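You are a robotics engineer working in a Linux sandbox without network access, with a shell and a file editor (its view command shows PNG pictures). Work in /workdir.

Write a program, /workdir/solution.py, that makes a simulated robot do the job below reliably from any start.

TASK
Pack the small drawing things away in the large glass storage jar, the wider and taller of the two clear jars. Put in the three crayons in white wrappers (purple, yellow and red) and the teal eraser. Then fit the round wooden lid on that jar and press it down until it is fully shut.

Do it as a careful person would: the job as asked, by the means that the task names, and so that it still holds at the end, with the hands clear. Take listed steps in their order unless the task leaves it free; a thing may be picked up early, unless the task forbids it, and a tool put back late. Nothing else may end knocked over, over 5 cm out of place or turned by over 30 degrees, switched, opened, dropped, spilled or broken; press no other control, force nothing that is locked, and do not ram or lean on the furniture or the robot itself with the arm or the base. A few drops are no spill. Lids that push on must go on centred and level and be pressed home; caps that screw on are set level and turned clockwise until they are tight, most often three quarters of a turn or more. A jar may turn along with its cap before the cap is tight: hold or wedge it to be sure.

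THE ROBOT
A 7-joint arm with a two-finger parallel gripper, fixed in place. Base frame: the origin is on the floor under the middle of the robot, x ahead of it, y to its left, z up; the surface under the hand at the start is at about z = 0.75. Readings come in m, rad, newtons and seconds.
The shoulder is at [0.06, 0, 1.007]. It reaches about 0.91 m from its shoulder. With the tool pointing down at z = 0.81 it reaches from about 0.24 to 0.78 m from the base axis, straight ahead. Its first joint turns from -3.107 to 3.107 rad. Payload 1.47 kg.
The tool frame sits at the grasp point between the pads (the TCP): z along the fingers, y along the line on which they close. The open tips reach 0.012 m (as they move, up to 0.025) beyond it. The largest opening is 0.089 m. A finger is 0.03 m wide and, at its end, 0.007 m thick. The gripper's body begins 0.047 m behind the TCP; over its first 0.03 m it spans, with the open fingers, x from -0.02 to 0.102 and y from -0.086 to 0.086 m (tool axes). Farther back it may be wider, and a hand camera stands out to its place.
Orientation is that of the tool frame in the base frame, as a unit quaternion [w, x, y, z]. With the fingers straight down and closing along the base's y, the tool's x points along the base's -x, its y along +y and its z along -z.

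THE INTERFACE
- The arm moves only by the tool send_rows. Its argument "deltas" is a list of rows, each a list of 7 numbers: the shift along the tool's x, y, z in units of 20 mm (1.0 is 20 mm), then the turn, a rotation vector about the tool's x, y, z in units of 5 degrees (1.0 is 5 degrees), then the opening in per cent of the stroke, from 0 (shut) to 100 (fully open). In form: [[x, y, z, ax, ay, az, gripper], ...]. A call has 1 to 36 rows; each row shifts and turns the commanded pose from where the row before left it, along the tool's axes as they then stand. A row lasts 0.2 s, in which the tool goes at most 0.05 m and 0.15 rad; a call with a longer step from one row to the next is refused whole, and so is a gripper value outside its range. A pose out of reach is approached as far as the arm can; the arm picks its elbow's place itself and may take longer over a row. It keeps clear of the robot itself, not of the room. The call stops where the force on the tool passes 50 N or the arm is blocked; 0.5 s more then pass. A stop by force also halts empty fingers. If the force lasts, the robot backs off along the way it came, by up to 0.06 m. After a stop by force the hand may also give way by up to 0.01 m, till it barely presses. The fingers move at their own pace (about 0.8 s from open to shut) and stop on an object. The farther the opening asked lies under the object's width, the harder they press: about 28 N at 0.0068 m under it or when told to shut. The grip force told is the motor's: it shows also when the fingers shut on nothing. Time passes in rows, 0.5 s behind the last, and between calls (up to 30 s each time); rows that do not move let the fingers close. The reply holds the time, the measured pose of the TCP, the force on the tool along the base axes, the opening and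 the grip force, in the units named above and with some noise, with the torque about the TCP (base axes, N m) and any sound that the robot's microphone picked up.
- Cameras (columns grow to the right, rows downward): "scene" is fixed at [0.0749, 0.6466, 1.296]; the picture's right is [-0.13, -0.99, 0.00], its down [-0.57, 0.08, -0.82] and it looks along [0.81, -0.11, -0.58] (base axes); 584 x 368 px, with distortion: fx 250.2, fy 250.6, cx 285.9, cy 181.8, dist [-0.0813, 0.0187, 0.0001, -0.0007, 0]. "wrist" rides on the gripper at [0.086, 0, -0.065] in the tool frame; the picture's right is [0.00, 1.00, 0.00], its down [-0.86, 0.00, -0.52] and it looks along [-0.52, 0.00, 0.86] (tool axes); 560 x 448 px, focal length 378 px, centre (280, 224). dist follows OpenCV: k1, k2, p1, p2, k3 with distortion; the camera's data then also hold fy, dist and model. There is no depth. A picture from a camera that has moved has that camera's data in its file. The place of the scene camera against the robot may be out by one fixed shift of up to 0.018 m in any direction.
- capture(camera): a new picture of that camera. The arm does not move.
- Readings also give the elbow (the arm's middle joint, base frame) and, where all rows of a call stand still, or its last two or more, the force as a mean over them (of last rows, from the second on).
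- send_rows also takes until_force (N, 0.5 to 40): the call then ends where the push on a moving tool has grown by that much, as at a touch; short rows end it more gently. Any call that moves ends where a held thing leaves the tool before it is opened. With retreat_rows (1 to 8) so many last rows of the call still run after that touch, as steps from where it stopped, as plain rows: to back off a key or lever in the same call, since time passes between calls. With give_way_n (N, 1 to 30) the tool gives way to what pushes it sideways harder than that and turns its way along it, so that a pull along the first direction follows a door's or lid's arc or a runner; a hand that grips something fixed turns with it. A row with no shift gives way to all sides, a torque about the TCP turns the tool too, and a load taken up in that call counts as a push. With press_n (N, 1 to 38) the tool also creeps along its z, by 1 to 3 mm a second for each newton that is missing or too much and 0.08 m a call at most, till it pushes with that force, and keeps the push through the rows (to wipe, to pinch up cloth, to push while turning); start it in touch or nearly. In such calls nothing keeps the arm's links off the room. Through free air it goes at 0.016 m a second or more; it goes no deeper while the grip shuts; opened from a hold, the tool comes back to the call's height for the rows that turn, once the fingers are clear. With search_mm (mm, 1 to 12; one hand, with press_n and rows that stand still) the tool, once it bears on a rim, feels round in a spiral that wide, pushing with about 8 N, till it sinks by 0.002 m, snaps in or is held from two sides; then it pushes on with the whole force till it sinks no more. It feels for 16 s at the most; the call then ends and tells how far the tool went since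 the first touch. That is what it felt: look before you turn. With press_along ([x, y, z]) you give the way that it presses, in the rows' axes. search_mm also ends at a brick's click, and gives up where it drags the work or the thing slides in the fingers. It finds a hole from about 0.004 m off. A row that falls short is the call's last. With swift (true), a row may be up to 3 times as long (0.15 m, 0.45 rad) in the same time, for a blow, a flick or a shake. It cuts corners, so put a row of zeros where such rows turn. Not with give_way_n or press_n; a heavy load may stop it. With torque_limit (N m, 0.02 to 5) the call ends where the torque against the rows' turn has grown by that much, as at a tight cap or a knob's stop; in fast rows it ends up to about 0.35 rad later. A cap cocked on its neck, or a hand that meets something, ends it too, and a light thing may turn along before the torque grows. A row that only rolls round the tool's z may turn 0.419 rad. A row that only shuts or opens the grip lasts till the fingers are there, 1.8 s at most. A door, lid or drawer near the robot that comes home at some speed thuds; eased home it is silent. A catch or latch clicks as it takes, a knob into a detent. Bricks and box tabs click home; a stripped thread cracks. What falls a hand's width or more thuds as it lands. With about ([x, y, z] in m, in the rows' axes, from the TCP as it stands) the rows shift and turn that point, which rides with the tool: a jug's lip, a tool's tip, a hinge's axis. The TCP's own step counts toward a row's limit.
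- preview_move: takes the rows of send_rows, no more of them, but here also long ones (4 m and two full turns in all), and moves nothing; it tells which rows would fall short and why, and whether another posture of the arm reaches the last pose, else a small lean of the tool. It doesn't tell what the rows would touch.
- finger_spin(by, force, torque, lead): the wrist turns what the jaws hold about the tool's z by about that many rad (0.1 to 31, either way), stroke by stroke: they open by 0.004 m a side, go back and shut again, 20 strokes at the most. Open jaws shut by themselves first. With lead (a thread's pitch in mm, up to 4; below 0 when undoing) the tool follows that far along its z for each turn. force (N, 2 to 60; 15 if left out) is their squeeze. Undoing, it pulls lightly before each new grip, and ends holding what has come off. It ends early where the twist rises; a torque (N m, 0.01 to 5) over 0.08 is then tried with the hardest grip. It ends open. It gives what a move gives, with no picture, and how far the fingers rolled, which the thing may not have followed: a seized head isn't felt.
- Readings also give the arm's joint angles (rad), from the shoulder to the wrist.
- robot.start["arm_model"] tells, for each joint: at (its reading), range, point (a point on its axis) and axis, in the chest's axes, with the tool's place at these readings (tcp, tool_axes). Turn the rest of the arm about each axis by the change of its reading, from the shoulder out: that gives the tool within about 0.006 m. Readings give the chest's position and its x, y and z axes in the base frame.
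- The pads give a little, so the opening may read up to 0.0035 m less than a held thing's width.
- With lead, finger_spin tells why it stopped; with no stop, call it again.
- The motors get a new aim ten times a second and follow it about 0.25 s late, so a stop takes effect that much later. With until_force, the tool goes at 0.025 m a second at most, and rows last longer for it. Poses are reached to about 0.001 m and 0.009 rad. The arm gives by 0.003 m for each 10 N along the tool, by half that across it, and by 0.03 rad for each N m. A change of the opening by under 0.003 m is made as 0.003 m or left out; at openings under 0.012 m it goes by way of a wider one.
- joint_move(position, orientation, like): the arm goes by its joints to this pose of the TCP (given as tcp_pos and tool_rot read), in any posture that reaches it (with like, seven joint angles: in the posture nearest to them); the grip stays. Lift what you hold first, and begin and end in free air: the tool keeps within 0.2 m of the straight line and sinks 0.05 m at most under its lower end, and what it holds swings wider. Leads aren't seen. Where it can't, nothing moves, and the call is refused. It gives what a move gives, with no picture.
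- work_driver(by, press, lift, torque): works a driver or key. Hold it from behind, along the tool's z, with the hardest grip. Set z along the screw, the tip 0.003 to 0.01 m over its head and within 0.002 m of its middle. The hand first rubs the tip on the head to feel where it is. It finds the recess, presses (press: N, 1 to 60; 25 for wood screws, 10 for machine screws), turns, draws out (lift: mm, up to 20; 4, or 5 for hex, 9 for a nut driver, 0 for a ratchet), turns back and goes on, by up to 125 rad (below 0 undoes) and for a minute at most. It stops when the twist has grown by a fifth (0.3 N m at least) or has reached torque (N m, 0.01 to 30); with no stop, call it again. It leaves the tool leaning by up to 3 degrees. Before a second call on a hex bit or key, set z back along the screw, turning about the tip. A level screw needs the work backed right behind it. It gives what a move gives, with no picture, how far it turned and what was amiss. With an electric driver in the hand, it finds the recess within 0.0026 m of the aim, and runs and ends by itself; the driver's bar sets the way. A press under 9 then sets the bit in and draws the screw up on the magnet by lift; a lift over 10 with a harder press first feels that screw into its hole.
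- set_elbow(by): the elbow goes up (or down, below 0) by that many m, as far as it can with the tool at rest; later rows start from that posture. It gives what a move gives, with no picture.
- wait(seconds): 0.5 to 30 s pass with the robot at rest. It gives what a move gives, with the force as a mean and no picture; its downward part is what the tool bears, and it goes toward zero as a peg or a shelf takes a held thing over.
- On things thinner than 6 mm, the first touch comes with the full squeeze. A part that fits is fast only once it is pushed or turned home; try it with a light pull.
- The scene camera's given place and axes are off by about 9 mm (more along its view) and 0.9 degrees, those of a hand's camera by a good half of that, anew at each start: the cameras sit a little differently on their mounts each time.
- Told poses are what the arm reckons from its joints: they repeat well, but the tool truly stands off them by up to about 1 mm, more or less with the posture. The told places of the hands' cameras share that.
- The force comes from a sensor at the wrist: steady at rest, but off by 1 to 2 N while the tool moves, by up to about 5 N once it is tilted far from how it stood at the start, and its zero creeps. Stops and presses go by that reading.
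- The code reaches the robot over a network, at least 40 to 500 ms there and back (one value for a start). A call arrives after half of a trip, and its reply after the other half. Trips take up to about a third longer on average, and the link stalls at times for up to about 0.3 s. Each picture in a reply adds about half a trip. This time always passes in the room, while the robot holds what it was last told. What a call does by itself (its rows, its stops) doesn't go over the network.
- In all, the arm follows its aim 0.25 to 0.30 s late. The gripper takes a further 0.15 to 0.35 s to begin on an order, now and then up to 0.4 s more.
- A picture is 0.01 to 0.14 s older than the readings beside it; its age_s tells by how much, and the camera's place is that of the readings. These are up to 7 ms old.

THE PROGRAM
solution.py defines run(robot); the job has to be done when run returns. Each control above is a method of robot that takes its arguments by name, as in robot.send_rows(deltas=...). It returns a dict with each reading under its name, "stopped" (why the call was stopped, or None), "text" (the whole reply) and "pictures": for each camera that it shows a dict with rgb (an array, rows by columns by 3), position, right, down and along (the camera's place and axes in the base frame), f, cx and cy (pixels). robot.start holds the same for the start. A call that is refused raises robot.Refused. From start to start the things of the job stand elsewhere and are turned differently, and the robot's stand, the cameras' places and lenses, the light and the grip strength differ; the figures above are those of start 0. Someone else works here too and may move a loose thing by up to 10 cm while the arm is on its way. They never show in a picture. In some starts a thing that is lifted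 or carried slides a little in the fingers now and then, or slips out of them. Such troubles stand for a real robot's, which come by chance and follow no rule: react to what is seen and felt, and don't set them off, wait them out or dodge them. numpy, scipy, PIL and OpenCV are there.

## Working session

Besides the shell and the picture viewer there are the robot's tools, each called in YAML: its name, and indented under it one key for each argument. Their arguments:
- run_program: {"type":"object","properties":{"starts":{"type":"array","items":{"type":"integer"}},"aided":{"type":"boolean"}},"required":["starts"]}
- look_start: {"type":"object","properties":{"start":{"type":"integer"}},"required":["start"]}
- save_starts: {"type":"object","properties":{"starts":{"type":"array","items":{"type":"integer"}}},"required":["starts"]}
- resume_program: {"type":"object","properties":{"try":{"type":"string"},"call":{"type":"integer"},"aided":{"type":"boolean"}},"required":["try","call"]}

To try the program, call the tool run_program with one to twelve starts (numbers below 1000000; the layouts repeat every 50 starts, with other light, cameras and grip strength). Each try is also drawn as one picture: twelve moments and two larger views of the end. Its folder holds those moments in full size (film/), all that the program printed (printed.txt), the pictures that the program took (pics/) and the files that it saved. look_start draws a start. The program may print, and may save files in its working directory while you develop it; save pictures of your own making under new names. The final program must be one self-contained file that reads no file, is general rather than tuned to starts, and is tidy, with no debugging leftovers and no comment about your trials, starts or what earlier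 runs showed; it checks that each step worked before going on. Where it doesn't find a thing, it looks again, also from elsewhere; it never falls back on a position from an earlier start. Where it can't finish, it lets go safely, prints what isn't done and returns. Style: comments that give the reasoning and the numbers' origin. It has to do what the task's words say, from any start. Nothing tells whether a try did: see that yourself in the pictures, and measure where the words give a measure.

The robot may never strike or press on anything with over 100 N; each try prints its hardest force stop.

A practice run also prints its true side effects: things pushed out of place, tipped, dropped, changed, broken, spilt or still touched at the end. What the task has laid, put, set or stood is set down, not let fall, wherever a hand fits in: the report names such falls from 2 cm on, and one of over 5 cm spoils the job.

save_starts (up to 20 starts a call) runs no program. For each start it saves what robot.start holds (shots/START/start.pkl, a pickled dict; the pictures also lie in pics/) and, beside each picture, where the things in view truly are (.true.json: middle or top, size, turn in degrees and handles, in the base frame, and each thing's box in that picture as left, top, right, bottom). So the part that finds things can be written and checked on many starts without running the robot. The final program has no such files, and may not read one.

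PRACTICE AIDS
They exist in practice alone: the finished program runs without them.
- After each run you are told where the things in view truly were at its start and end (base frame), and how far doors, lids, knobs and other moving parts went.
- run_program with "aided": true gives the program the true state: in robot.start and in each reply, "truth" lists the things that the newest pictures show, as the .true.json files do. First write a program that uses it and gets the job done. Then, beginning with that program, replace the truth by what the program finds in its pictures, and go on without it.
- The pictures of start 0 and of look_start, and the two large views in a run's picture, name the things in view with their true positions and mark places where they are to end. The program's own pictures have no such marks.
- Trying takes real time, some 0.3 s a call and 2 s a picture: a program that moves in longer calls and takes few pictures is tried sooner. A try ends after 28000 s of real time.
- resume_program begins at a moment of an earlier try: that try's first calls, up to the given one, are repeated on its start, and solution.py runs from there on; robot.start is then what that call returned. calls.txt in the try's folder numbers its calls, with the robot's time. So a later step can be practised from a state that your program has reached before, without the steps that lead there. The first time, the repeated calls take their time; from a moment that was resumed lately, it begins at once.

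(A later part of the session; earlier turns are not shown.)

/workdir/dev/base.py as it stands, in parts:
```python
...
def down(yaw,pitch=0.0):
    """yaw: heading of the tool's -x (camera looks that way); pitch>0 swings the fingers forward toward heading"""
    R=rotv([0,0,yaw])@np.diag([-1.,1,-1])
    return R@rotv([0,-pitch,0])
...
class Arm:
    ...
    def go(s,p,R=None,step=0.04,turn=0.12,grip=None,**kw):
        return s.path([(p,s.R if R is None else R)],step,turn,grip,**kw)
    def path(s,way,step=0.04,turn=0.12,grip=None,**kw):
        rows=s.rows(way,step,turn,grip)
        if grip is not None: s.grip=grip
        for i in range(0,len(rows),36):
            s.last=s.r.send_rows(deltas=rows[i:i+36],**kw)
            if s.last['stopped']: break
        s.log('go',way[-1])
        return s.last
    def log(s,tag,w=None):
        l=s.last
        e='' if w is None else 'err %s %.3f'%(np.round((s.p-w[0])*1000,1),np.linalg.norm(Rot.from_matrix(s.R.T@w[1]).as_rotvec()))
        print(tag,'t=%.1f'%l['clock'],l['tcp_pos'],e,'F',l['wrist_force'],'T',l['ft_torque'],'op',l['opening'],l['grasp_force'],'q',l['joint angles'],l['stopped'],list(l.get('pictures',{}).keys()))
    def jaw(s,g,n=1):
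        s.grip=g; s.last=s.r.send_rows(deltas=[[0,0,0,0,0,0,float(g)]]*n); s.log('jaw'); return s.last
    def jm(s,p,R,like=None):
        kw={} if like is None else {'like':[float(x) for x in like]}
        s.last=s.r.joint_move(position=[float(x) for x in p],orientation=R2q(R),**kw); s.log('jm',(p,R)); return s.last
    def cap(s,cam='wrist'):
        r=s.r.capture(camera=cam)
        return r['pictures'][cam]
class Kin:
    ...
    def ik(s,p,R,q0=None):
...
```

```bash
cd /workdir; cat runs/006_start6/printed.txt | sed 's/ q \[.*\] None.*//' | cut -c1-180
```

```text
===== 135 0 0.016 plain
jm t=4.7 [0.6472, 0.1174, 1.0001] err [0.3 0.3 0.1] 0.002 F [-0.2, 0.1, 0.2] T [-0.01, -0.02, 0.0] op 0.0888 0.0
jaw t=5.7 [0.6471, 0.1173, 0.9998]  F [0.2, 0.0, 0.3] T [0.0, 0.03, 0.0] op 0.0888 0.0
go t=7.4 [0.6426, 0.1206, 0.8099] err [-0.8 -0.  -0.1] 0.004 F [-0.1, 0.0, -0.1] T [0.01, -0.01, 0.0] op 0.0888 0.1
go t=9.8 [0.6447, 0.1209, 0.7661] err [1.3 0.3 0.1] 0.006 F [0.4, 0.1, 0.2] T [-0.02, 0.06, 0.0] op 0.0888 0.1
go t=12.2 [0.6307, 0.1335, 0.7654] err [-0.6  0.8 -0.6] 0.004 F [-0.2, 0.0, 0.1] T [-0.01, -0.02, -0.02] op 0.0888 0.1
[([0.604, 0.159, 0.763], 135.0, 0)]
jaw t=13.4 [0.6309, 0.1336, 0.7659]  F [0.4, -0.1, 0.4] T [0.01, 0.04, 0.0] op 0.0861 0.1
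[([0.603, 0.161, 0.763], 134.0, 0)]
go t=14.8 [0.6313, 0.1331, 0.772] err [ 0.4 -0.5  0.1] 0.004 F [0.1, 0.3, 0.2] T [-0.05, 0.02, 0.0] op 0.0861 0.1
[([0.603, 0.161, 0.763], 134.0, 0)]
go t=16.2 [0.631, 0.1332, 0.7658] err [-0.3  0.1 -0.2] 0.004 F [-0.2, -0.1, 0.4] T [0.02, -0.03, 0.0] op 0.0861 0.1
jaw t=17.5 [0.631, 0.1332, 0.7658]  F [-0.2, 0.0, 0.2] T [0.0, -0.02, 0.01] op 0.0888 0.1
go t=19.9 [0.6311, 0.1333, 0.9646] err [ 0.1  0.1 -1.2] 0.004 F [-0.3, 0.2, 0.3] T [-0.03, -0.04, 0.0] op 0.0888 0.0
===== -45 0 0.0235 rise
jm t=24.8 [0.5689, 0.1947, 0.9999] err [-0.2 -0.2 -0.1] 0.007 F [-0.1, -0.1, 0.2] T [0.01, -0.02, 0.01] op 0.0888 0.0
jaw t=25.8 [0.5688, 0.1947, 1.0]  F [0.0, 0.0, 0.3] T [0.0, -0.01, 0.0] op 0.0888 0.0
go t=27.5 [0.5672, 0.1959, 0.8097] err [-0.4 -0.5 -0.3] 0.007 F [0.1, 0.0, -0.2] T [0.01, 0.02, 0.01] op 0.0888 0.0
go t=29.7 [0.5674, 0.1965, 0.7736] err [-0.2  0.1  0.1] 0.005 F [-0.2, 0.0, -0.1] T [-0.01, -0.03, 0.0] op 0.0888 0.0
go t=32.1 [0.58, 0.1844, 0.7735] err [0.3 0.1 0. ] 0.005 F [-0.1, -0.2, 0.1] T [0.02, 0.0, 0.0] op 0.0888 0.1
[([0.606, 0.159, 0.763], 134.0, 0)]
go t=33.5 [0.5802, 0.1846, 0.7771] err [0.2 0.2 0.6] 0.007 F [0.2, -0.2, 0.2] T [0.03, 0.04, 0.0] op 0.0861 0.0
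[([0.608, 0.157, 0.763], 135.0, 0)]
go t=35.0 [0.58, 0.1847, 0.7832] err [-0.2  0.1  0.1] 0.005 F [-0.1, 0.1, 0.1] T [-0.02, -0.01, 0.01] op 0.0861 0.0
[([0.608, 0.157, 0.763], 135.0, 0)]
go t=36.4 [0.5803, 0.1847, 0.777] err [ 0.3  0.  -0.2] 0.007 F [0.1, -0.1, 0.0] T [0.01, 0.03, 0.0] op 0.0861 0.0
jaw t=37.7 [0.5802, 0.1847, 0.7769]  F [0.2, -0.1, 0.0] T [0.01, 0.04, 0.0] op 0.0888 0.0
go t=40.3 [0.5796, 0.1839, 0.9757] err [-0.6 -0.8 -1.2] 0.006 F [0.1, 0.1, 0.2] T [-0.02, 0.03, 0.01] op 0.0888 0.1
===== 135 0.6 0.022 plain
jm t=45.3 [0.6408, 0.1224, 1.0] err [-1.1  0.3  0. ] 0.001 F [-0.1, -0.1, 0.3] T [0.0, -0.01, -0.01] op 0.0888 0.1
jaw t=46.2 [0.6408, 0.1224, 0.9998]  F [-0.2, -0.1, 0.2] T [0.0, -0.02, 0.0] op 0.0888 0.1
go t=47.9 [0.6475, 0.119, 0.8103] err [1.2 0.3 0.3] 0.001 F [0.5, -0.4, 0.6] T [0.02, 0.05, 0.01] op 0.0888 0.0
go t=50.1 [0.6461, 0.1192, 0.7719] err [-0.2  0.5 -0.1] 0.003 F [0.2, 0.0, 0.2] T [-0.01, 0.03, 0.02] op 0.0888 0.1
go t=52.5 [0.6344, 0.1303, 0.772] err [ 0.1 -0.4  0. ] 0.008 F [0.1, 0.0, 0.0] T [-0.02, 0.03, 0.02] op 0.0888 0.0
[([0.606, 0.159, 0.763], 135.0, 0)]
jaw t=54.2 [0.6346, 0.1302, 0.7719]  F [0.3, 0.0, 0.3] T [-0.02, 0.04, 0.02] op 0.0855 0.0
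[([0.601, 0.164, 0.763], 134.0, 0)]
go t=55.6 [0.6344, 0.1304, 0.7779] err [-0.2  0.2  0. ] 0.001 F [0.0, -0.2, 0.5] T [0.0, 0.0, -0.01] op 0.0855 0.0
[([0.601, 0.164, 0.763], 134.0, 0)]
go t=57.0 [0.6344, 0.1302, 0.7713] err [ 0.  -0.2 -0.6] 0.001 F [0.0, -0.6, 0.4] T [0.05, 0.01, -0.03] op 0.0855 0.0
jaw t=58.3 [0.6345, 0.1302, 0.7715]  F [-0.1, -0.4, 0.4] T [0.03, 0.0, -0.02] op 0.0884 0.2
go t=60.1 [0.6348, 0.1296, 0.9718] err [ 0.3 -0.6  0.3] 0.003 F [0.1, 0.0, 0.2] T [-0.02, 0.02, 0.01] op 0.0884 0.0
===== -45 0.9 0.024 plain
jm t=63.2 [0.5694, 0.1965, 1.0004] err [0.3 0.6 0.4] 0.004 F [0.3, -0.4, 0.0] T [0.05, -0.02, 0.02] op 0.0884 0.1
jaw t=64.2 [0.5697, 0.1957, 1.0003]  F [0.1, 0.1, -0.2] T [-0.01, -0.04, -0.01] op 0.0884 0.2
go t=66.0 [0.5629, 0.2019, 0.8096] err [-0.1 -0.1 -0.4] 0.005 F [0.2, 0.2, 0.0] T [-0.01, -0.02, -0.02] op 0.0884 0.1
go t=68.2 [0.5646, 0.2021, 0.7807] err [1.6 0.1 6.7] 0.036 F [-2.7, -4.4, 14.6] T [0.9, 1.35, 0.54] op 0.0884 0.0
go t=70.6 [0.5697, 0.2019, 0.7787] err [-5.3 11.9  4.7] 0.059 F [-13.8, 2.2, 23.3] T [1.88, 2.26, 0.9] op 0.0884 0.1
[([0.601, 0.164, 0.763], 134.0, 0)]
jaw t=71.8 [0.5698, 0.2018, 0.7787]  F [-12.3, 3.5, 22.9] T [1.73, 2.31, 0.6] op 0.0855 0.0
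[([0.601, 0.164, 0.763], 134.0, 0)]
go t=73.2 [0.569, 0.201, 0.7843] err [-0.8 -0.8 -0.4] 0.009 F [-13.8, 1.8, 24.1] T [1.86, 2.44, 0.83] op 0.0855 0.0
[([0.601, 0.164, 0.763], 134.0, 0)]
go t=74.6 [0.57, 0.2006, 0.7824] err [ 1.  -0.4  4.1] 0.021 F [-16.0, -0.5, 30.5] T [2.27, 3.05, 1.15] op 0.0855 0.1
jaw t=76.0 [0.5699, 0.2006, 0.7824]  F [-15.1, -0.7, 30.4] T [2.19, 3.05, 1.23] op 0.0888 0.1
go t=77.5 [0.5581, 0.2061, 0.9672] err [-11.8   5.5 -15.2] 0.116 F [0.5, -0.2, -0.5] T [-0.01, -0.03, -0.02] op 0.0888 0.1
===== 128 0 0.03 plain
jm t=80.7 [0.6352, 0.1205, 1.0003] err [ 0.3 -0.2  0.3] 0.003 F [0.4, 0.2, 0.0] T [-0.03, 0.07, 0.01] op 0.0888 0.0
jaw t=81.6 [0.6349, 0.1208, 1.0003]  F [0.4, 0.0, 0.1] T [0.0, 0.07, 0.0] op 0.0888 0.0
go t=83.4 [0.6315, 0.125, 0.8093] err [-0.3  0.4 -0.7] 0.002 F [0.3, -0.2, -0.1] T [0.03, 0.06, 0.0] op 0.0888 0.0
go t=85.2 [0.6316, 0.1248, 0.7803] err [-0.2  0.2  0.3] 0.002 F [0.3, 0.1, 0.2] T [-0.01, 0.05, 0.01] op 0.0888 0.1
go t=87.6 [0.6218, 0.1379, 0.7804] err [ 0.5 -0.1  0.4] 0.007 F [0.3, 0.0, 0.3] T [0.0, 0.04, 0.01] op 0.0888 0.2
[([0.599, 0.167, 0.763], 134.0, 0)]
jaw t=89.3 [0.6217, 0.138, 0.781]  F [-0.1, -0.3, 1.6] T [0.04, 0.01, 0.01] op 0.0881 16.0
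[([0.599, 0.167, 0.763], 135.0, 0)]
go t=90.7 [0.6214, 0.138, 0.7861] err [-0.3  0.  -0.9] 0.008 F [-0.2, -0.1, -0.5] T [0.01, -0.02, 0.01] op 0.0881 15.6
[([0.598, 0.167, 0.767], 136.0, 1)]
go t=92.1 [0.6214, 0.1379, 0.781] err [ 0.  -0.1  0.9] 0.002 F [0.0, 0.0, 1.2] T [-0.02, 0.02, 0.01] op 0.0881 15.3
jaw t=93.4 [0.6215, 0.138, 0.7799]  F [0.0, 0.2, 0.3] T [-0.02, 0.0, 0.01] op 0.0888 0.0
go t=95.0 [0.6203, 0.1368, 0.9796] err [-1.2 -1.2 -0.3] 0.006 F [0.4, 0.1, -0.6] T [0.0, 0.07, 0.01] op 0.0888 0.2
===== -40 0 0.0235 push
jm t=99.4 [0.5592, 0.1989, 1.0] err [ 0.3 -0.5  0. ] 0.004 F [0.4, 0.1, 0.3] T [-0.02, 0.06, 0.01] op 0.0888 0.1
jaw t=100.3 [0.5592, 0.1991, 0.9999]  F [0.4, 0.1, 0.1] T [-0.02, 0.07, 0.01] op 0.0888 0.0
go t=102.1 [0.5588, 0.1988, 0.81] err [-0.9 -0.3  0. ] 0.002 F [0.0, -0.3, 0.6] T [0.05, 0.01, 0.01] op 0.0888 0.1
go t=104.3 [0.5592, 0.1992, 0.7726] err [-0.5  0.1 -0.9] 0.002 F [0.2, -0.3, 0.1] T [0.05, 0.04, 0.01] op 0.0888 0.1
go t=106.7 [0.5731, 0.1886, 0.7743] err [0.4 0.4 0.8] 0.002 F [0.2, 0.2, 0.3] T [0.01, 0.02, 0.02] op 0.0888 0.3
[([0.601, 0.165, 0.763], 136.0, 0)]
go t=108.6 [0.5828, 0.1804, 0.7748] err [ 0.5 -0.5  0.5] 0.006 F [-0.1, 0.0, 0.4] T [0.0, 0.0, 0.01] op 0.0865 1.2 q [0.312, 0.539, 0.024, 1.895, -0.028, 0.705, -2.091] stopped in 
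[([0.613, 0.156, 0.763], 132.0, 0)]
go t=110.0 [0.5829, 0.1807, 0.7804] err [ 0.1  0.3 -0.4] 0.006 F [-0.1, 0.0, 0.1] T [0.01, 0.01, 0.01] op 0.0855 0.1
[([0.614, 0.155, 0.763], 132.0, 0)]
go t=111.3 [0.5831, 0.1807, 0.7744] err [0.2 0.  0. ] 0.004 F [0.1, 0.1, 0.6] T [-0.02, 0.02, 0.01] op 0.0855 0.1
jaw t=112.7 [0.5832, 0.1807, 0.7745]  F [0.2, 0.1, 0.5] T [-0.02, 0.04, 0.01] op 0.0884 0.2
go t=114.3 [0.5819, 0.1795, 0.9741] err [-1.3 -1.2 -0.4] 0.004 F [0.3, 0.0, -0.1] T [-0.01, 0.04, 0.01] op 0.0884 0.0
jaw t=115.9 [0.5821, 0.18, 0.9747]  F [0.2, 0.1, 0.4] T [-0.01, 0.04, 0.0] op 0.0 20.7
go t=118.7 [0.7208, 0.0604, 0.8002] err [0.8 0.4 0.2] 0.002 F [-0.1, -0.2, 0.0] T [0.04, -0.01, 0.0] op 0.0 20.3
go t=120.7 [0.7198, 0.0604, 0.7746] err [-0.2  0.4  4.6] 0.002 F [-0.3, 0.1, 1.1] T [-0.02, 0.02, 0.0] op 0.0 19.8 q [0.101, 0.89, -0.016, 1.279, 0.016, 0.976, -2.274] stopped in r
drag t=122.9 [0.7132, 0.0667, 0.7746]  F [3.6, -4.3, 9.5] T [0.03, 0.01, 0.02] op 0.0 20.2
drag t=125.1 [0.7025, 0.0778, 0.7744]  F [3.5, -4.4, 9.8] T [-0.02, 0.02, 0.02] op 0.0 20.6
drag t=127.3 [0.7099, 0.09, 0.7746]  F [-3.5, -4.6, 10.1] T [0.03, 0.18, 0.08] op 0.0 20.5
drag t=129.5 [0.7206, 0.1013, 0.7746]  F [-3.3, -4.1, 9.4] T [0.0, 0.19, 0.08] op 0.0 20.7
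```

```bash
cd /workdir; cat > dev/e2.py <<'E'
def tr(a,n):
    return [ (t['centre'],t.get('yaw'),t.get('tilt')) for t in a.last['truth'] if t['name']==n]
def run(robot):
    a=Arm(robot); k=Kin(robot.start); a.log=lambda *x:None
    L=np.array([0.608,0.156,0.75]); L0=L.copy()
    R=down(np.radians(135))
    p=L+[0.03,-0.03,0.25]
    a.jm(p,R,k.ik(p,R)); a.cap(); a.jaw(100)
    rng=np.random.default_rng(0)
    for z in (0.0235,0.027,0.030,0.033):
      for rel in (0,-3,-6,-9,-12,-15):
        L=np.array(tr(a,'lid')[0][0]); L[2]=0.75; ly=tr(a,'lid')[0][1]
        yaw=ly+rel
        if (L-L0)@[-1,1,0]>0.03: yaw-=180
        R=down(np.radians(yaw)); h=-R[:,0]
        p=L-h*0.05+[0,0,0.06]
        if np.linalg.norm(Rot.from_matrix(a.R.T@R).as_rotvec())>1:
            a.go(a.p+[0,0,0.2]); a.jm(p+[0,0,0.2],R,k.ik(p+[0,0,0.2],R))
        a.path([(p,R),(L-h*0.05+[0,0,z],R)],step=0.02)
        a.go(L-h*(0.033)+[0,0,z],R,step=0.002)
        l0=tr(a,'lid')[0]; rel0=a.R.T@(l0[0]-a.p)
        a.jaw(96.5,3); o1=(a.last['opening'],a.last['grasp_force'])
        a.go(a.p+[0,0,0.015],R,step=0.003); l1=tr(a,'lid')[0]; o2=(a.last['opening'],a.last['grasp_force'])
        print(z,rel,round(yaw),np.round(rel0*1000,1),o1,o2,l1)
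        a.go(a.p-[0,0,0.015],R,step=0.003)
        a.jaw(100)
        a.go(a.p-h*0.01+[0,0,0.04],R)
E
cat dev/base.py dev/e2.py > solution.py
```

```text
(no output)
```

run_program:
  starts: [6]
  aided: true

```text
start 6: the program ran to its end; ended at 394 s after 203 calls; force stops 0; side effects: none; picture: runs/007_start6/film.png
truly, at the start (base frame, m): crayon middle [0.339, 0.378, 0.754], turned 63.0 degrees; glass storage jar middle [0.582, 0.367, 0.832], turned 81.0 degrees; crayon middle [0.263, 0.485, 0.754], turned -125.0 degrees; crayon middle [0.465, 0.385, 0.754], turned -136.0 degrees; eraser middle [0.421, 0.309, 0.756], turned 165.0 degrees; lid middle [0.608, 0.156, 0.763], turned 135.0 degrees
truly, at the end (base frame, m): crayon middle [0.339, 0.378, 0.754], turned 63.0 degrees; glass storage jar middle [0.582, 0.367, 0.832], turned 81.0 degrees; crayon middle [0.263, 0.485, 0.754], turned -125.0 degrees; crayon middle [0.465, 0.385, 0.754], turned -136.0 degrees; eraser middle [0.421, 0.309, 0.756], turned 165.0 degrees; lid middle [0.584, 0.164, 0.763], turned 136.0 degrees; green paintbrush middle [0.83, 0.253, 0.851], turned -126.0 degrees; blue paintbrush middle [0.801, 0.295, 0.852], turned -5.0 degrees; brush pot middle [0.827, 0.283, 0.805], turned 135.0 degrees; yellow paintbrush middle [0.851, 0.299, 0.852], turned 115.0 degrees; glass jar middle [0.767, 0.407, 0.802], turned 135.0 degrees; masking tape middle [0.948, 0.17, 0.762], turned 135.0 degrees; wooden paint box lid middle [0.697, 0.506, 0.837], turned to 112.0 degrees (shut 0.0, open 112.0); buttercup study card middle [0.99, 0.339, 0.75], turned 128.0 degrees
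truly, parts that move: wooden paint box lid turns from 0 (shut) to 112 (open) degrees: 112 at the start, 112 to 112 on the way, 112 at the end; water mist bottle trigger turns from 0 (shut) to 20 (open) degrees: -0 at the start, -0 to -0 on the way, -0 at the end; bamboo slats turns from 58 (shut) to 0 (open) degrees: 57.9 at the start, 57.9 to 57.9 on the way, 57.9 at the end; bamboo slats turns from 100 (shut) to 0 (open) degrees: 100.2 at the start, 100.2 to 100.2 on the way, 100.2 at the end; bamboo slats turns from 58 (shut) to 0 (open) degrees: 57.9 at the start, 57.9 to 57.9 on the way, 57.9 at the end; bamboo slats turns from 48 (shut) to 0 (open) degrees: 47.8 at the start, 47.8 to 47.8 on the way, 47.8 at the end; bamboo slats turns from 30 (shut) to 0 (open) degrees: -0 at the start, -0 to -0 on the way, -0 at the end
0.0235 0 135 [-36.9  -0.   10.6] (0.0861, 0.7) (0.0861, 0.0) ([0.602, 0.162, 0.763], 136.0, 0)
0.0235 -3 133 [-36.6  -0.2  10.1] (0.0861, 0.0) (0.0861, 0.0) ([0.596, 0.169, 0.763], 135.0, 0)
0.0235 -6 129 [-36.   -0.1  10.8] (0.0874, 17.2) (0.0874, 16.0) ([0.594, 0.172, 0.777], 136.0, 0)
0.0235 -9 128 [-35.6   0.2   9.3] (0.0888, 17.9) (0.0888, 18.1) ([0.591, 0.174, 0.778], 137.0, 1)
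0.0235 -12 -56 [-35.8   0.3   9. ] (0.0888, 16.2) (0.0888, 16.0) ([0.592, 0.173, 0.777], 136.0, 1)
0.0235 -15 -58 [-35.4   0.6  10.6] (0.0888, 16.5) (0.0888, 16.2) ([0.593, 0.169, 0.777], 136.0, 0)
0.027 0 137 [-37.    0.1  12.9] (0.0861, 0.5) (0.0861, 0.0) ([0.588, 0.172, 0.763], 137.0, 0)
0.027 -3 -46 [-36.3  -0.4  15. ] (0.0861, 0.5) (0.0861, 0.1) ([0.591, 0.168, 0.763], 136.0, 0)
0.027 -6 130 [-36.    0.4  14. ] (0.0884, 15.8) (0.0884, 15.3) ([0.589, 0.17, 0.777], 138.0, 1)
0.027 -9 -51 [-35.1  -0.   13.9] (0.0888, 17.6) (0.0888, 17.6) ([0.59, 0.169, 0.778], 137.0, 0)
0.027 -12 -54 [-35.5   0.2  14.8] (0.0888, 18.6) (0.0888, 19.0) ([0.592, 0.167, 0.777], 138.0, 0)
0.027 -15 123 [-36.3   0.8  14. ] (0.0888, 17.2) (0.0888, 17.0) ([0.59, 0.168, 0.778], 138.0, 0)
0.03 0 -43 [-36.3   0.   17.5] (0.0861, 0.4) (0.0861, 0.0) ([0.594, 0.163, 0.763], 137.0, 0)
0.03 -3 134 [-36.7  -0.1  17.1] (0.0861, 0.1) (0.0865, 0.0) ([0.584, 0.173, 0.763], 135.0, 0)
0.03 -6 -51 [-36.1  -0.6  16.8] (0.0881, 16.4) (0.0874, 15.2) ([0.586, 0.17, 0.777], 136.0, 1)
0.03 -9 -52 [-35.9   0.1  16.3] (0.0888, 18.0) (0.0888, 17.7) ([0.588, 0.166, 0.778], 137.0, 0)
0.03 -12 -55 [-36.4  -0.1  16.2] (0.0888, 17.9) (0.0888, 17.7) ([0.589, 0.163, 0.778], 137.0, 1)
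0.03 -15 122 [-36.4   0.5  16.6] (0.0888, 17.1) (0.0888, 16.4) ([0.586, 0.165, 0.777], 136.0, 0)
0.033 0 -44 [-36.5   0.3  20.1] (0.0861, 0.4) (0.0861, 0.0) ([0.59, 0.162, 0.763], 136.0, 0)
0.033 -3 133 [-37.5  -0.3  19.2] (0.0861, 0.1) (0.0861, 0.2) ([0.585, 0.166, 0.763], 135.0, 0)
0.033 -6 -51 [-36.   -0.4  19.9] (0.0881, 17.4) (0.0874, 17.1) ([0.587, 0.163, 0.777], 137.0, 0)
0.033 -9 128 [-36.   -0.1  20. ] (0.0888, 17.7) (0.0888, 17.8) ([0.586, 0.164, 0.778], 137.0, 0)
0.033 -12 -55 [-35.3  -0.2  19.4] (0.0888, 17.5) (0.0888, 17.4) ([0.588, 0.162, 0.778], 137.0, 0)
0.033 -15 122 [-35.8   0.4  20.1] (0.0884, 16.5) (0.0884, 16.8) ([0.584, 0.164, 0.778], 136.0, 1)
```

```bash
cd /workdir; cat runs/007_start6/printed.txt | cut -c1-180
```

```text
0.0235 0 135 [-36.9  -0.   10.6] (0.0861, 0.7) (0.0861, 0.0) ([0.602, 0.162, 0.763], 136.0, 0)
0.0235 -3 133 [-36.6  -0.2  10.1] (0.0861, 0.0) (0.0861, 0.0) ([0.596, 0.169, 0.763], 135.0, 0)
0.0235 -6 129 [-36.   -0.1  10.8] (0.0874, 17.2) (0.0874, 16.0) ([0.594, 0.172, 0.777], 136.0, 0)
0.0235 -9 128 [-35.6   0.2   9.3] (0.0888, 17.9) (0.0888, 18.1) ([0.591, 0.174, 0.778], 137.0, 1)
0.0235 -12 -56 [-35.8   0.3   9. ] (0.0888, 16.2) (0.0888, 16.0) ([0.592, 0.173, 0.777], 136.0, 1)
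0.0235 -15 -58 [-35.4   0.6  10.6] (0.0888, 16.5) (0.0888, 16.2) ([0.593, 0.169, 0.777], 136.0, 0)
0.027 0 137 [-37.    0.1  12.9] (0.0861, 0.5) (0.0861, 0.0) ([0.588, 0.172, 0.763], 137.0, 0)
0.027 -3 -46 [-36.3  -0.4  15. ] (0.0861, 0.5) (0.0861, 0.1) ([0.591, 0.168, 0.763], 136.0, 0)
0.027 -6 130 [-36.    0.4  14. ] (0.0884, 15.8) (0.0884, 15.3) ([0.589, 0.17, 0.777], 138.0, 1)
0.027 -9 -51 [-35.1  -0.   13.9] (0.0888, 17.6) (0.0888, 17.6) ([0.59, 0.169, 0.778], 137.0, 0)
0.027 -12 -54 [-35.5   0.2  14.8] (0.0888, 18.6) (0.0888, 19.0) ([0.592, 0.167, 0.777], 138.0, 0)
0.027 -15 123 [-36.3   0.8  14. ] (0.0888, 17.2) (0.0888, 17.0) ([0.59, 0.168, 0.778], 138.0, 0)
0.03 0 -43 [-36.3   0.   17.5] (0.0861, 0.4) (0.0861, 0.0) ([0.594, 0.163, 0.763], 137.0, 0)
0.03 -3 134 [-36.7  -0.1  17.1] (0.0861, 0.1) (0.0865, 0.0) ([0.584, 0.173, 0.763], 135.0, 0)
0.03 -6 -51 [-36.1  -0.6  16.8] (0.0881, 16.4) (0.0874, 15.2) ([0.586, 0.17, 0.777], 136.0, 1)
0.03 -9 -52 [-35.9   0.1  16.3] (0.0888, 18.0) (0.0888, 17.7) ([0.588, 0.166, 0.778], 137.0, 0)
0.03 -12 -55 [-36.4  -0.1  16.2] (0.0888, 17.9) (0.0888, 17.7) ([0.589, 0.163, 0.778], 137.0, 1)
0.03 -15 122 [-36.4   0.5  16.6] (0.0888, 17.1) (0.0888, 16.4) ([0.586, 0.165, 0.777], 136.0, 0)
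0.033 0 -44 [-36.5   0.3  20.1] (0.0861, 0.4) (0.0861, 0.0) ([0.59, 0.162, 0.763], 136.0, 0)
0.033 -3 133 [-37.5  -0.3  19.2] (0.0861, 0.1) (0.0861, 0.2) ([0.585, 0.166, 0.763], 135.0, 0)
0.033 -6 -51 [-36.   -0.4  19.9] (0.0881, 17.4) (0.0874, 17.1) ([0.587, 0.163, 0.777], 137.0, 0)
0.033 -9 128 [-36.   -0.1  20. ] (0.0888, 17.7) (0.0888, 17.8) ([0.586, 0.164, 0.778], 137.0, 0)
0.033 -12 -55 [-35.3  -0.2  19.4] (0.0888, 17.5) (0.0888, 17.4) ([0.588, 0.162, 0.778], 137.0, 0)
0.033 -15 122 [-35.8   0.4  20.1] (0.0884, 16.5) (0.0884, 16.8) ([0.584, 0.164, 0.778], 136.0, 1)
```

```bash
cd /workdir; cat > dev/e3.py <<'E'
def tr(a,n):
    return [ (t['centre'],t.get('yaw'),t.get('tilt')) for t in a.last['truth'] if t['name']==n]
def wrap(x): return (x+np.pi)%(2*np.pi)-np.pi
def run(robot):
    a=Arm(robot); k=Kin(robot.start)
    T=robot.start['truth']
    J=np.array([t for t in T if t['name']=='glass storage jar'][0]['centre']); J[2]=0.75
    def pickyaw(p,y):
        az=np.arctan2(p[1],p[0]-.06)+np.pi
        return y if abs(wrap(y-az))<np.pi/2 else y+np.pi
    first=True
    for t in [t for t in T if t['name']=='eraser']+[t for t in T if t['name']=='crayon']:
        c=np.array(t['centre']); y=pickyaw(c,np.radians(t['yaw']))
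        R=down(y); h=-R[:,0]
        cr=t['name']=='crayon'
        pitch=0
        if cr:
            pitch=-0.6; R=down(y,pitch); c=c+h*0.025
        p=np.r_[c[:2],1.0]
        a.jm(p,R,k.ik(p,R))
        z=0.75+0.002+0.025*np.cos(pitch)+0.015*abs(np.sin(pitch))
        tip=np.r_[c[:2],z]-np.r_[R[:2,2],0]*0.025
        a.go(tip+[0,0,0.03],R,grip=45)
        a.go(tip,R,step=0.005)
        a.cap()
        a.jaw(0 if cr else 15,3)
        a.go(a.p+[0,0,0.25],R)
        a.cap()
        R=down(np.arctan2(J[1],J[0])+np.pi); h=-R[:,0]
        p=J+h*(0.02 if cr else 0)
        a.go(p+[0,0,0.28],R)
        a.cap()
        a.go(p+[0,0,0.164-(0.035 if cr else 0.02)],R,step=0.005,until_force=3)
        a.cap()
        a.jaw(20 if cr else 33,3); print(a.last['text'])
        a.cap()
        print(tr(a,'crayon'),tr(a,'eraser'),tr(a,'glass storage jar'))
        a.go(p+[0,0,0.28],R)
    L=np.array([0.608,0.156,0.75])
    R=down(np.radians(135-11)); h=-R[:,0]
    a.go(L-h*0.05+[0,0,0.25],R,grip=100)
    a.cap()
    a.path([(L-h*0.05+[0,0,0.06],R),(L-h*0.05+[0,0,0.026],R)],step=0.02)
    a.go(L-h*(0.033)+[0,0,0.026],R,step=0.002)
    a.jaw(96.5,3)
    a.jaw(90,3)
    a.go(a.p+[0,0,0.18],R,step=0.02); print(tr(a,'lid'))
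    a.cap()
    off=np.array(tr(a,'lid')[0][0])-a.p; off[2]=0
    a.go(J-off+[0,0,0.205],R,step=0.02); print(tr(a,'lid'))
    a.cap()
    a.go(J-off+[0,0,0.17],R,step=0.002,until_force=3); print(tr(a,'lid'))
    a.cap()
    a.jaw(100,3); print(tr(a,'lid'))
    a.go(a.p-h*0.01+[0,0,0.05],R)
    a.cap()
    a.go(J+[0,0,0.23],R,grip=0)
    a.jaw(0)
    a.go(J+[0,0,0.19],R,step=0.005,until_force=3); print(tr(a,'lid'))
    for f in (5,10,15,20,25,30,35,38):
        a.last=robot.send_rows(deltas=[[0]*7]*5,press_n=f); a.log('press'); print(tr(a,'lid'), a.last['text'].split('\n')[-1], a.last.get('sound'))
    a.go(J+[0,0,0.25],R); print(tr(a,'lid'))
    a.go(J-h*0.12+[0,0,0.2],down(np.radians(135-11),0.4),grip=100)
    a.cap()
E
cat dev/base.py dev/e3.py > solution.py
```

```text
(no output)
```

run_program:
  starts: [6]
  aided: true

```text
start 6: the program ran to its end; ended at 143 s after 85 calls; force stops 0; side effects: none; picture: runs/008_start6/film.png
truly, at the start (base frame, m): crayon middle [0.339, 0.378, 0.754], turned 63.0 degrees; glass storage jar middle [0.582, 0.367, 0.832], turned 81.0 degrees; crayon middle [0.263, 0.485, 0.754], turned -125.0 degrees; crayon middle [0.465, 0.385, 0.754], turned -136.0 degrees; eraser middle [0.421, 0.309, 0.756], turned 165.0 degrees; lid middle [0.608, 0.156, 0.763], turned 135.0 degrees
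truly, at the end (base frame, m): crayon middle [0.381, 0.346, 0.754], turned 62.0 degrees; glass storage jar middle [0.583, 0.367, 0.832], turned 81.0 degrees; crayon middle [0.581, 0.372, 0.775], turned -160.0 degrees; crayon middle [0.573, 0.379, 0.777], turned -142.0 degrees; eraser middle [0.582, 0.362, 0.761], turned -160.0 degrees; lid middle [0.583, 0.367, 0.917], turned 135.0 degrees; blue paintbrush middle [0.801, 0.295, 0.852], turned -5.0 degrees; green paintbrush middle [0.83, 0.253, 0.851], turned -126.0 degrees; yellow paintbrush middle [0.851, 0.299, 0.852], turned 115.0 degrees; brush pot middle [0.827, 0.283, 0.805], turned 135.0 degrees; glass jar middle [0.767, 0.407, 0.802], turned 135.0 degrees; wooden paint box lid middle [0.697, 0.506, 0.837], turned to 112.0 degrees (shut 0.0, open 112.0); tube cap middle [0.746, 0.561, 0.761], turned 174.0 degrees; masking tape middle [0.948, 0.17, 0.762], turned 135.0 degrees; bamboo slats middle [0.585, 0.587, 0.763], turned to 100.2 degrees (shut 100.0, open 0.0); bamboo slats middle [0.588, 0.585, 0.756], turned to 57.9 degrees (shut 58.0, open 0.0)
truly, parts that move: wooden paint box lid turns from 0 (shut) to 112 (open) degrees: 112 at the start, 112 to 112 on the way, 112 at the end; bamboo slats turns from 100 (shut) to 0 (open) degrees: 100.2 at the start, 100.2 to 100.2 on the way, 100.2 at the end; bamboo slats turns from 48 (shut) to 0 (open) degrees: 47.8 at the start, 47.8 to 47.8 on the way, 47.8 at the end; bamboo slats turns from -9 (shut) to 0 (open) degrees: -8.8 at the start, -8.8 to -8.8 on the way, -8.8 at the end; bamboo slats turns from 30 (shut) to 0 (open) degrees: -0 at the start, -0 to -0 on the way, -0 at the end; bamboo slats turns from -17 (shut) to 0 (open) degrees: -17 at the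 start, -17 to -17 on the way, -17 at the end; bamboo slats turns from 30 (shut) to 0 (open) degrees: 0 at the start, 0 to 0 on the way, 0 at the end; bamboo slats turns from -34 (shut) to 0 (open) degrees: -33.7 at the start, -33.7 to -33.7 on the way, -33.7 at the end
825, 0.3677, 0.9553]  F [-0.6, -0.5, 5.5] T [0.01, 0.06, 0.01] op 0.0 22.4 q [0.824, 0.634, -0.321, 1.218, 0.192, 1.316, 1.492] None []
[([0.582, 0.367, 0.918], 135.0, 0)] chest axes: [[1.0, 0.0, 0.0001], [0.0, 1.0, 0.0001], [-0.0001, -0.0001, 1.0]] None
press t=130.1 [0.5829, 0.3675, 0.9552]  F [-0.9, -0.2, 9.8] T [-0.01, 0.06, 0.0] op 0.0 21.5 q [0.824, 0.63, -0.321, 1.227, 0.192, 1.307, 1.491] None []
[([0.582, 0.367, 0.918], 135.0, 0)] chest axes: [[1.0, 0.0, 0.0002], [0.0, 1.0, 0.0001], [-0.0002, -0.0001, 1.0]] None
press t=131.7 [0.5831, 0.3676, 0.9551]  F [-2.6, -1.5, 14.9] T [-0.03, 0.1, 0.0] op 0.0 22.0 q [0.824, 0.628, -0.321, 1.229, 0.192, 1.304, 1.491] None []
[([0.583, 0.367, 0.918], 135.0, 0)] chest axes: [[1.0, 0.0, 0.0003], [0.0, 1.0, 0.0002], [-0.0003, -0.0002, 1.0]] None
press t=133.2 [0.5827, 0.3673, 0.9541]  F [-3.7, -3.6, 20.2] T [-0.01, 0.24, 0.01] op 0.0 22.0 q [0.826, 0.627, -0.321, 1.237, 0.192, 1.297, 1.491] None []
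[([0.582, 0.367, 0.917], 135.0, 0)] heard: snap None
press t=134.8 [0.5831, 0.3676, 0.9542]  F [-5.2, -4.0, 25.1] T [-0.09, 0.24, 0.01] op 0.0 21.4 q [0.826, 0.625, -0.321, 1.239, 0.192, 1.292, 1.491] None []
[([0.583, 0.367, 0.917], 135.0, 0)] chest axes: [[1.0, 0.0, 0.0006], [0.0, 1.0, 0.0004], [-0.0006, -0.0004, 1.0]] None
press t=136.4 [0.5836, 0.3679, 0.9544]  F [-6.4, -4.7, 30.8] T [-0.11, 0.3, 0.01] op 0.0 21.9 q [0.826, 0.623, -0.321, 1.243, 0.192, 1.285, 1.491] None []
[([0.583, 0.368, 0.917], 135.0, 0)] chest axes: [[1.0, 0.0, 0.0008], [0.0, 1.0, 0.0005], [-0.0008, -0.0005, 1.0]] None
press t=138.1 [0.5844, 0.3684, 0.9545]  F [-7.3, -5.1, 35.3] T [-0.13, 0.34, 0.01] op 0.0 21.4 q [0.826, 0.623, -0.319, 1.243, 0.194, 1.281, 1.491] None []
[([0.584, 0.368, 0.917], 135.0, 1)] chest axes: [[1.0, 0.0, 0.0009], [0.0, 1.0, 0.0006], [-0.0009, -0.0006, 1.0]] None
press t=139.7 [0.5842, 0.3682, 0.9544]  F [-7.7, -5.2, 37.7] T [-0.15, 0.37, 0.01] op 0.0 22.4 q [0.826, 0.621, -0.319, 1.248, 0.192, 1.276, 1.489] None []
[([0.584, 0.368, 0.917], 135.0, 1)] chest axes: [[1.0, 0.0, 0.0009], [0.0, 1.0, 0.0006], [-0.0009, -0.0006, 1.0]] None
go t=141.4 [0.5805, 0.3675, 0.9696] err [ -1.5   0.5 -30.4] 0.024 F [0.2, -0.1, 0.4] T [0.02, 0.03, 0.01] op 0.0 20.4 q [0.808, 0.654, -0.312, 1.136, 0.188, 1.403, 1.499] None []
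[([0.583, 0.367, 0.917], 135.0, 0)]
go t=142.9 [0.6492, 0.267, 0.9501] err [ 0.1 -0.5  0.1] 0.007 F [0.4, -0.5, -0.3] T [0.04, 0.08, 0.01] op 0.0888 0.1 q [0.386, 0.794, -0.194, 0.97, 0.515, 1.546, 1.157] None []
```

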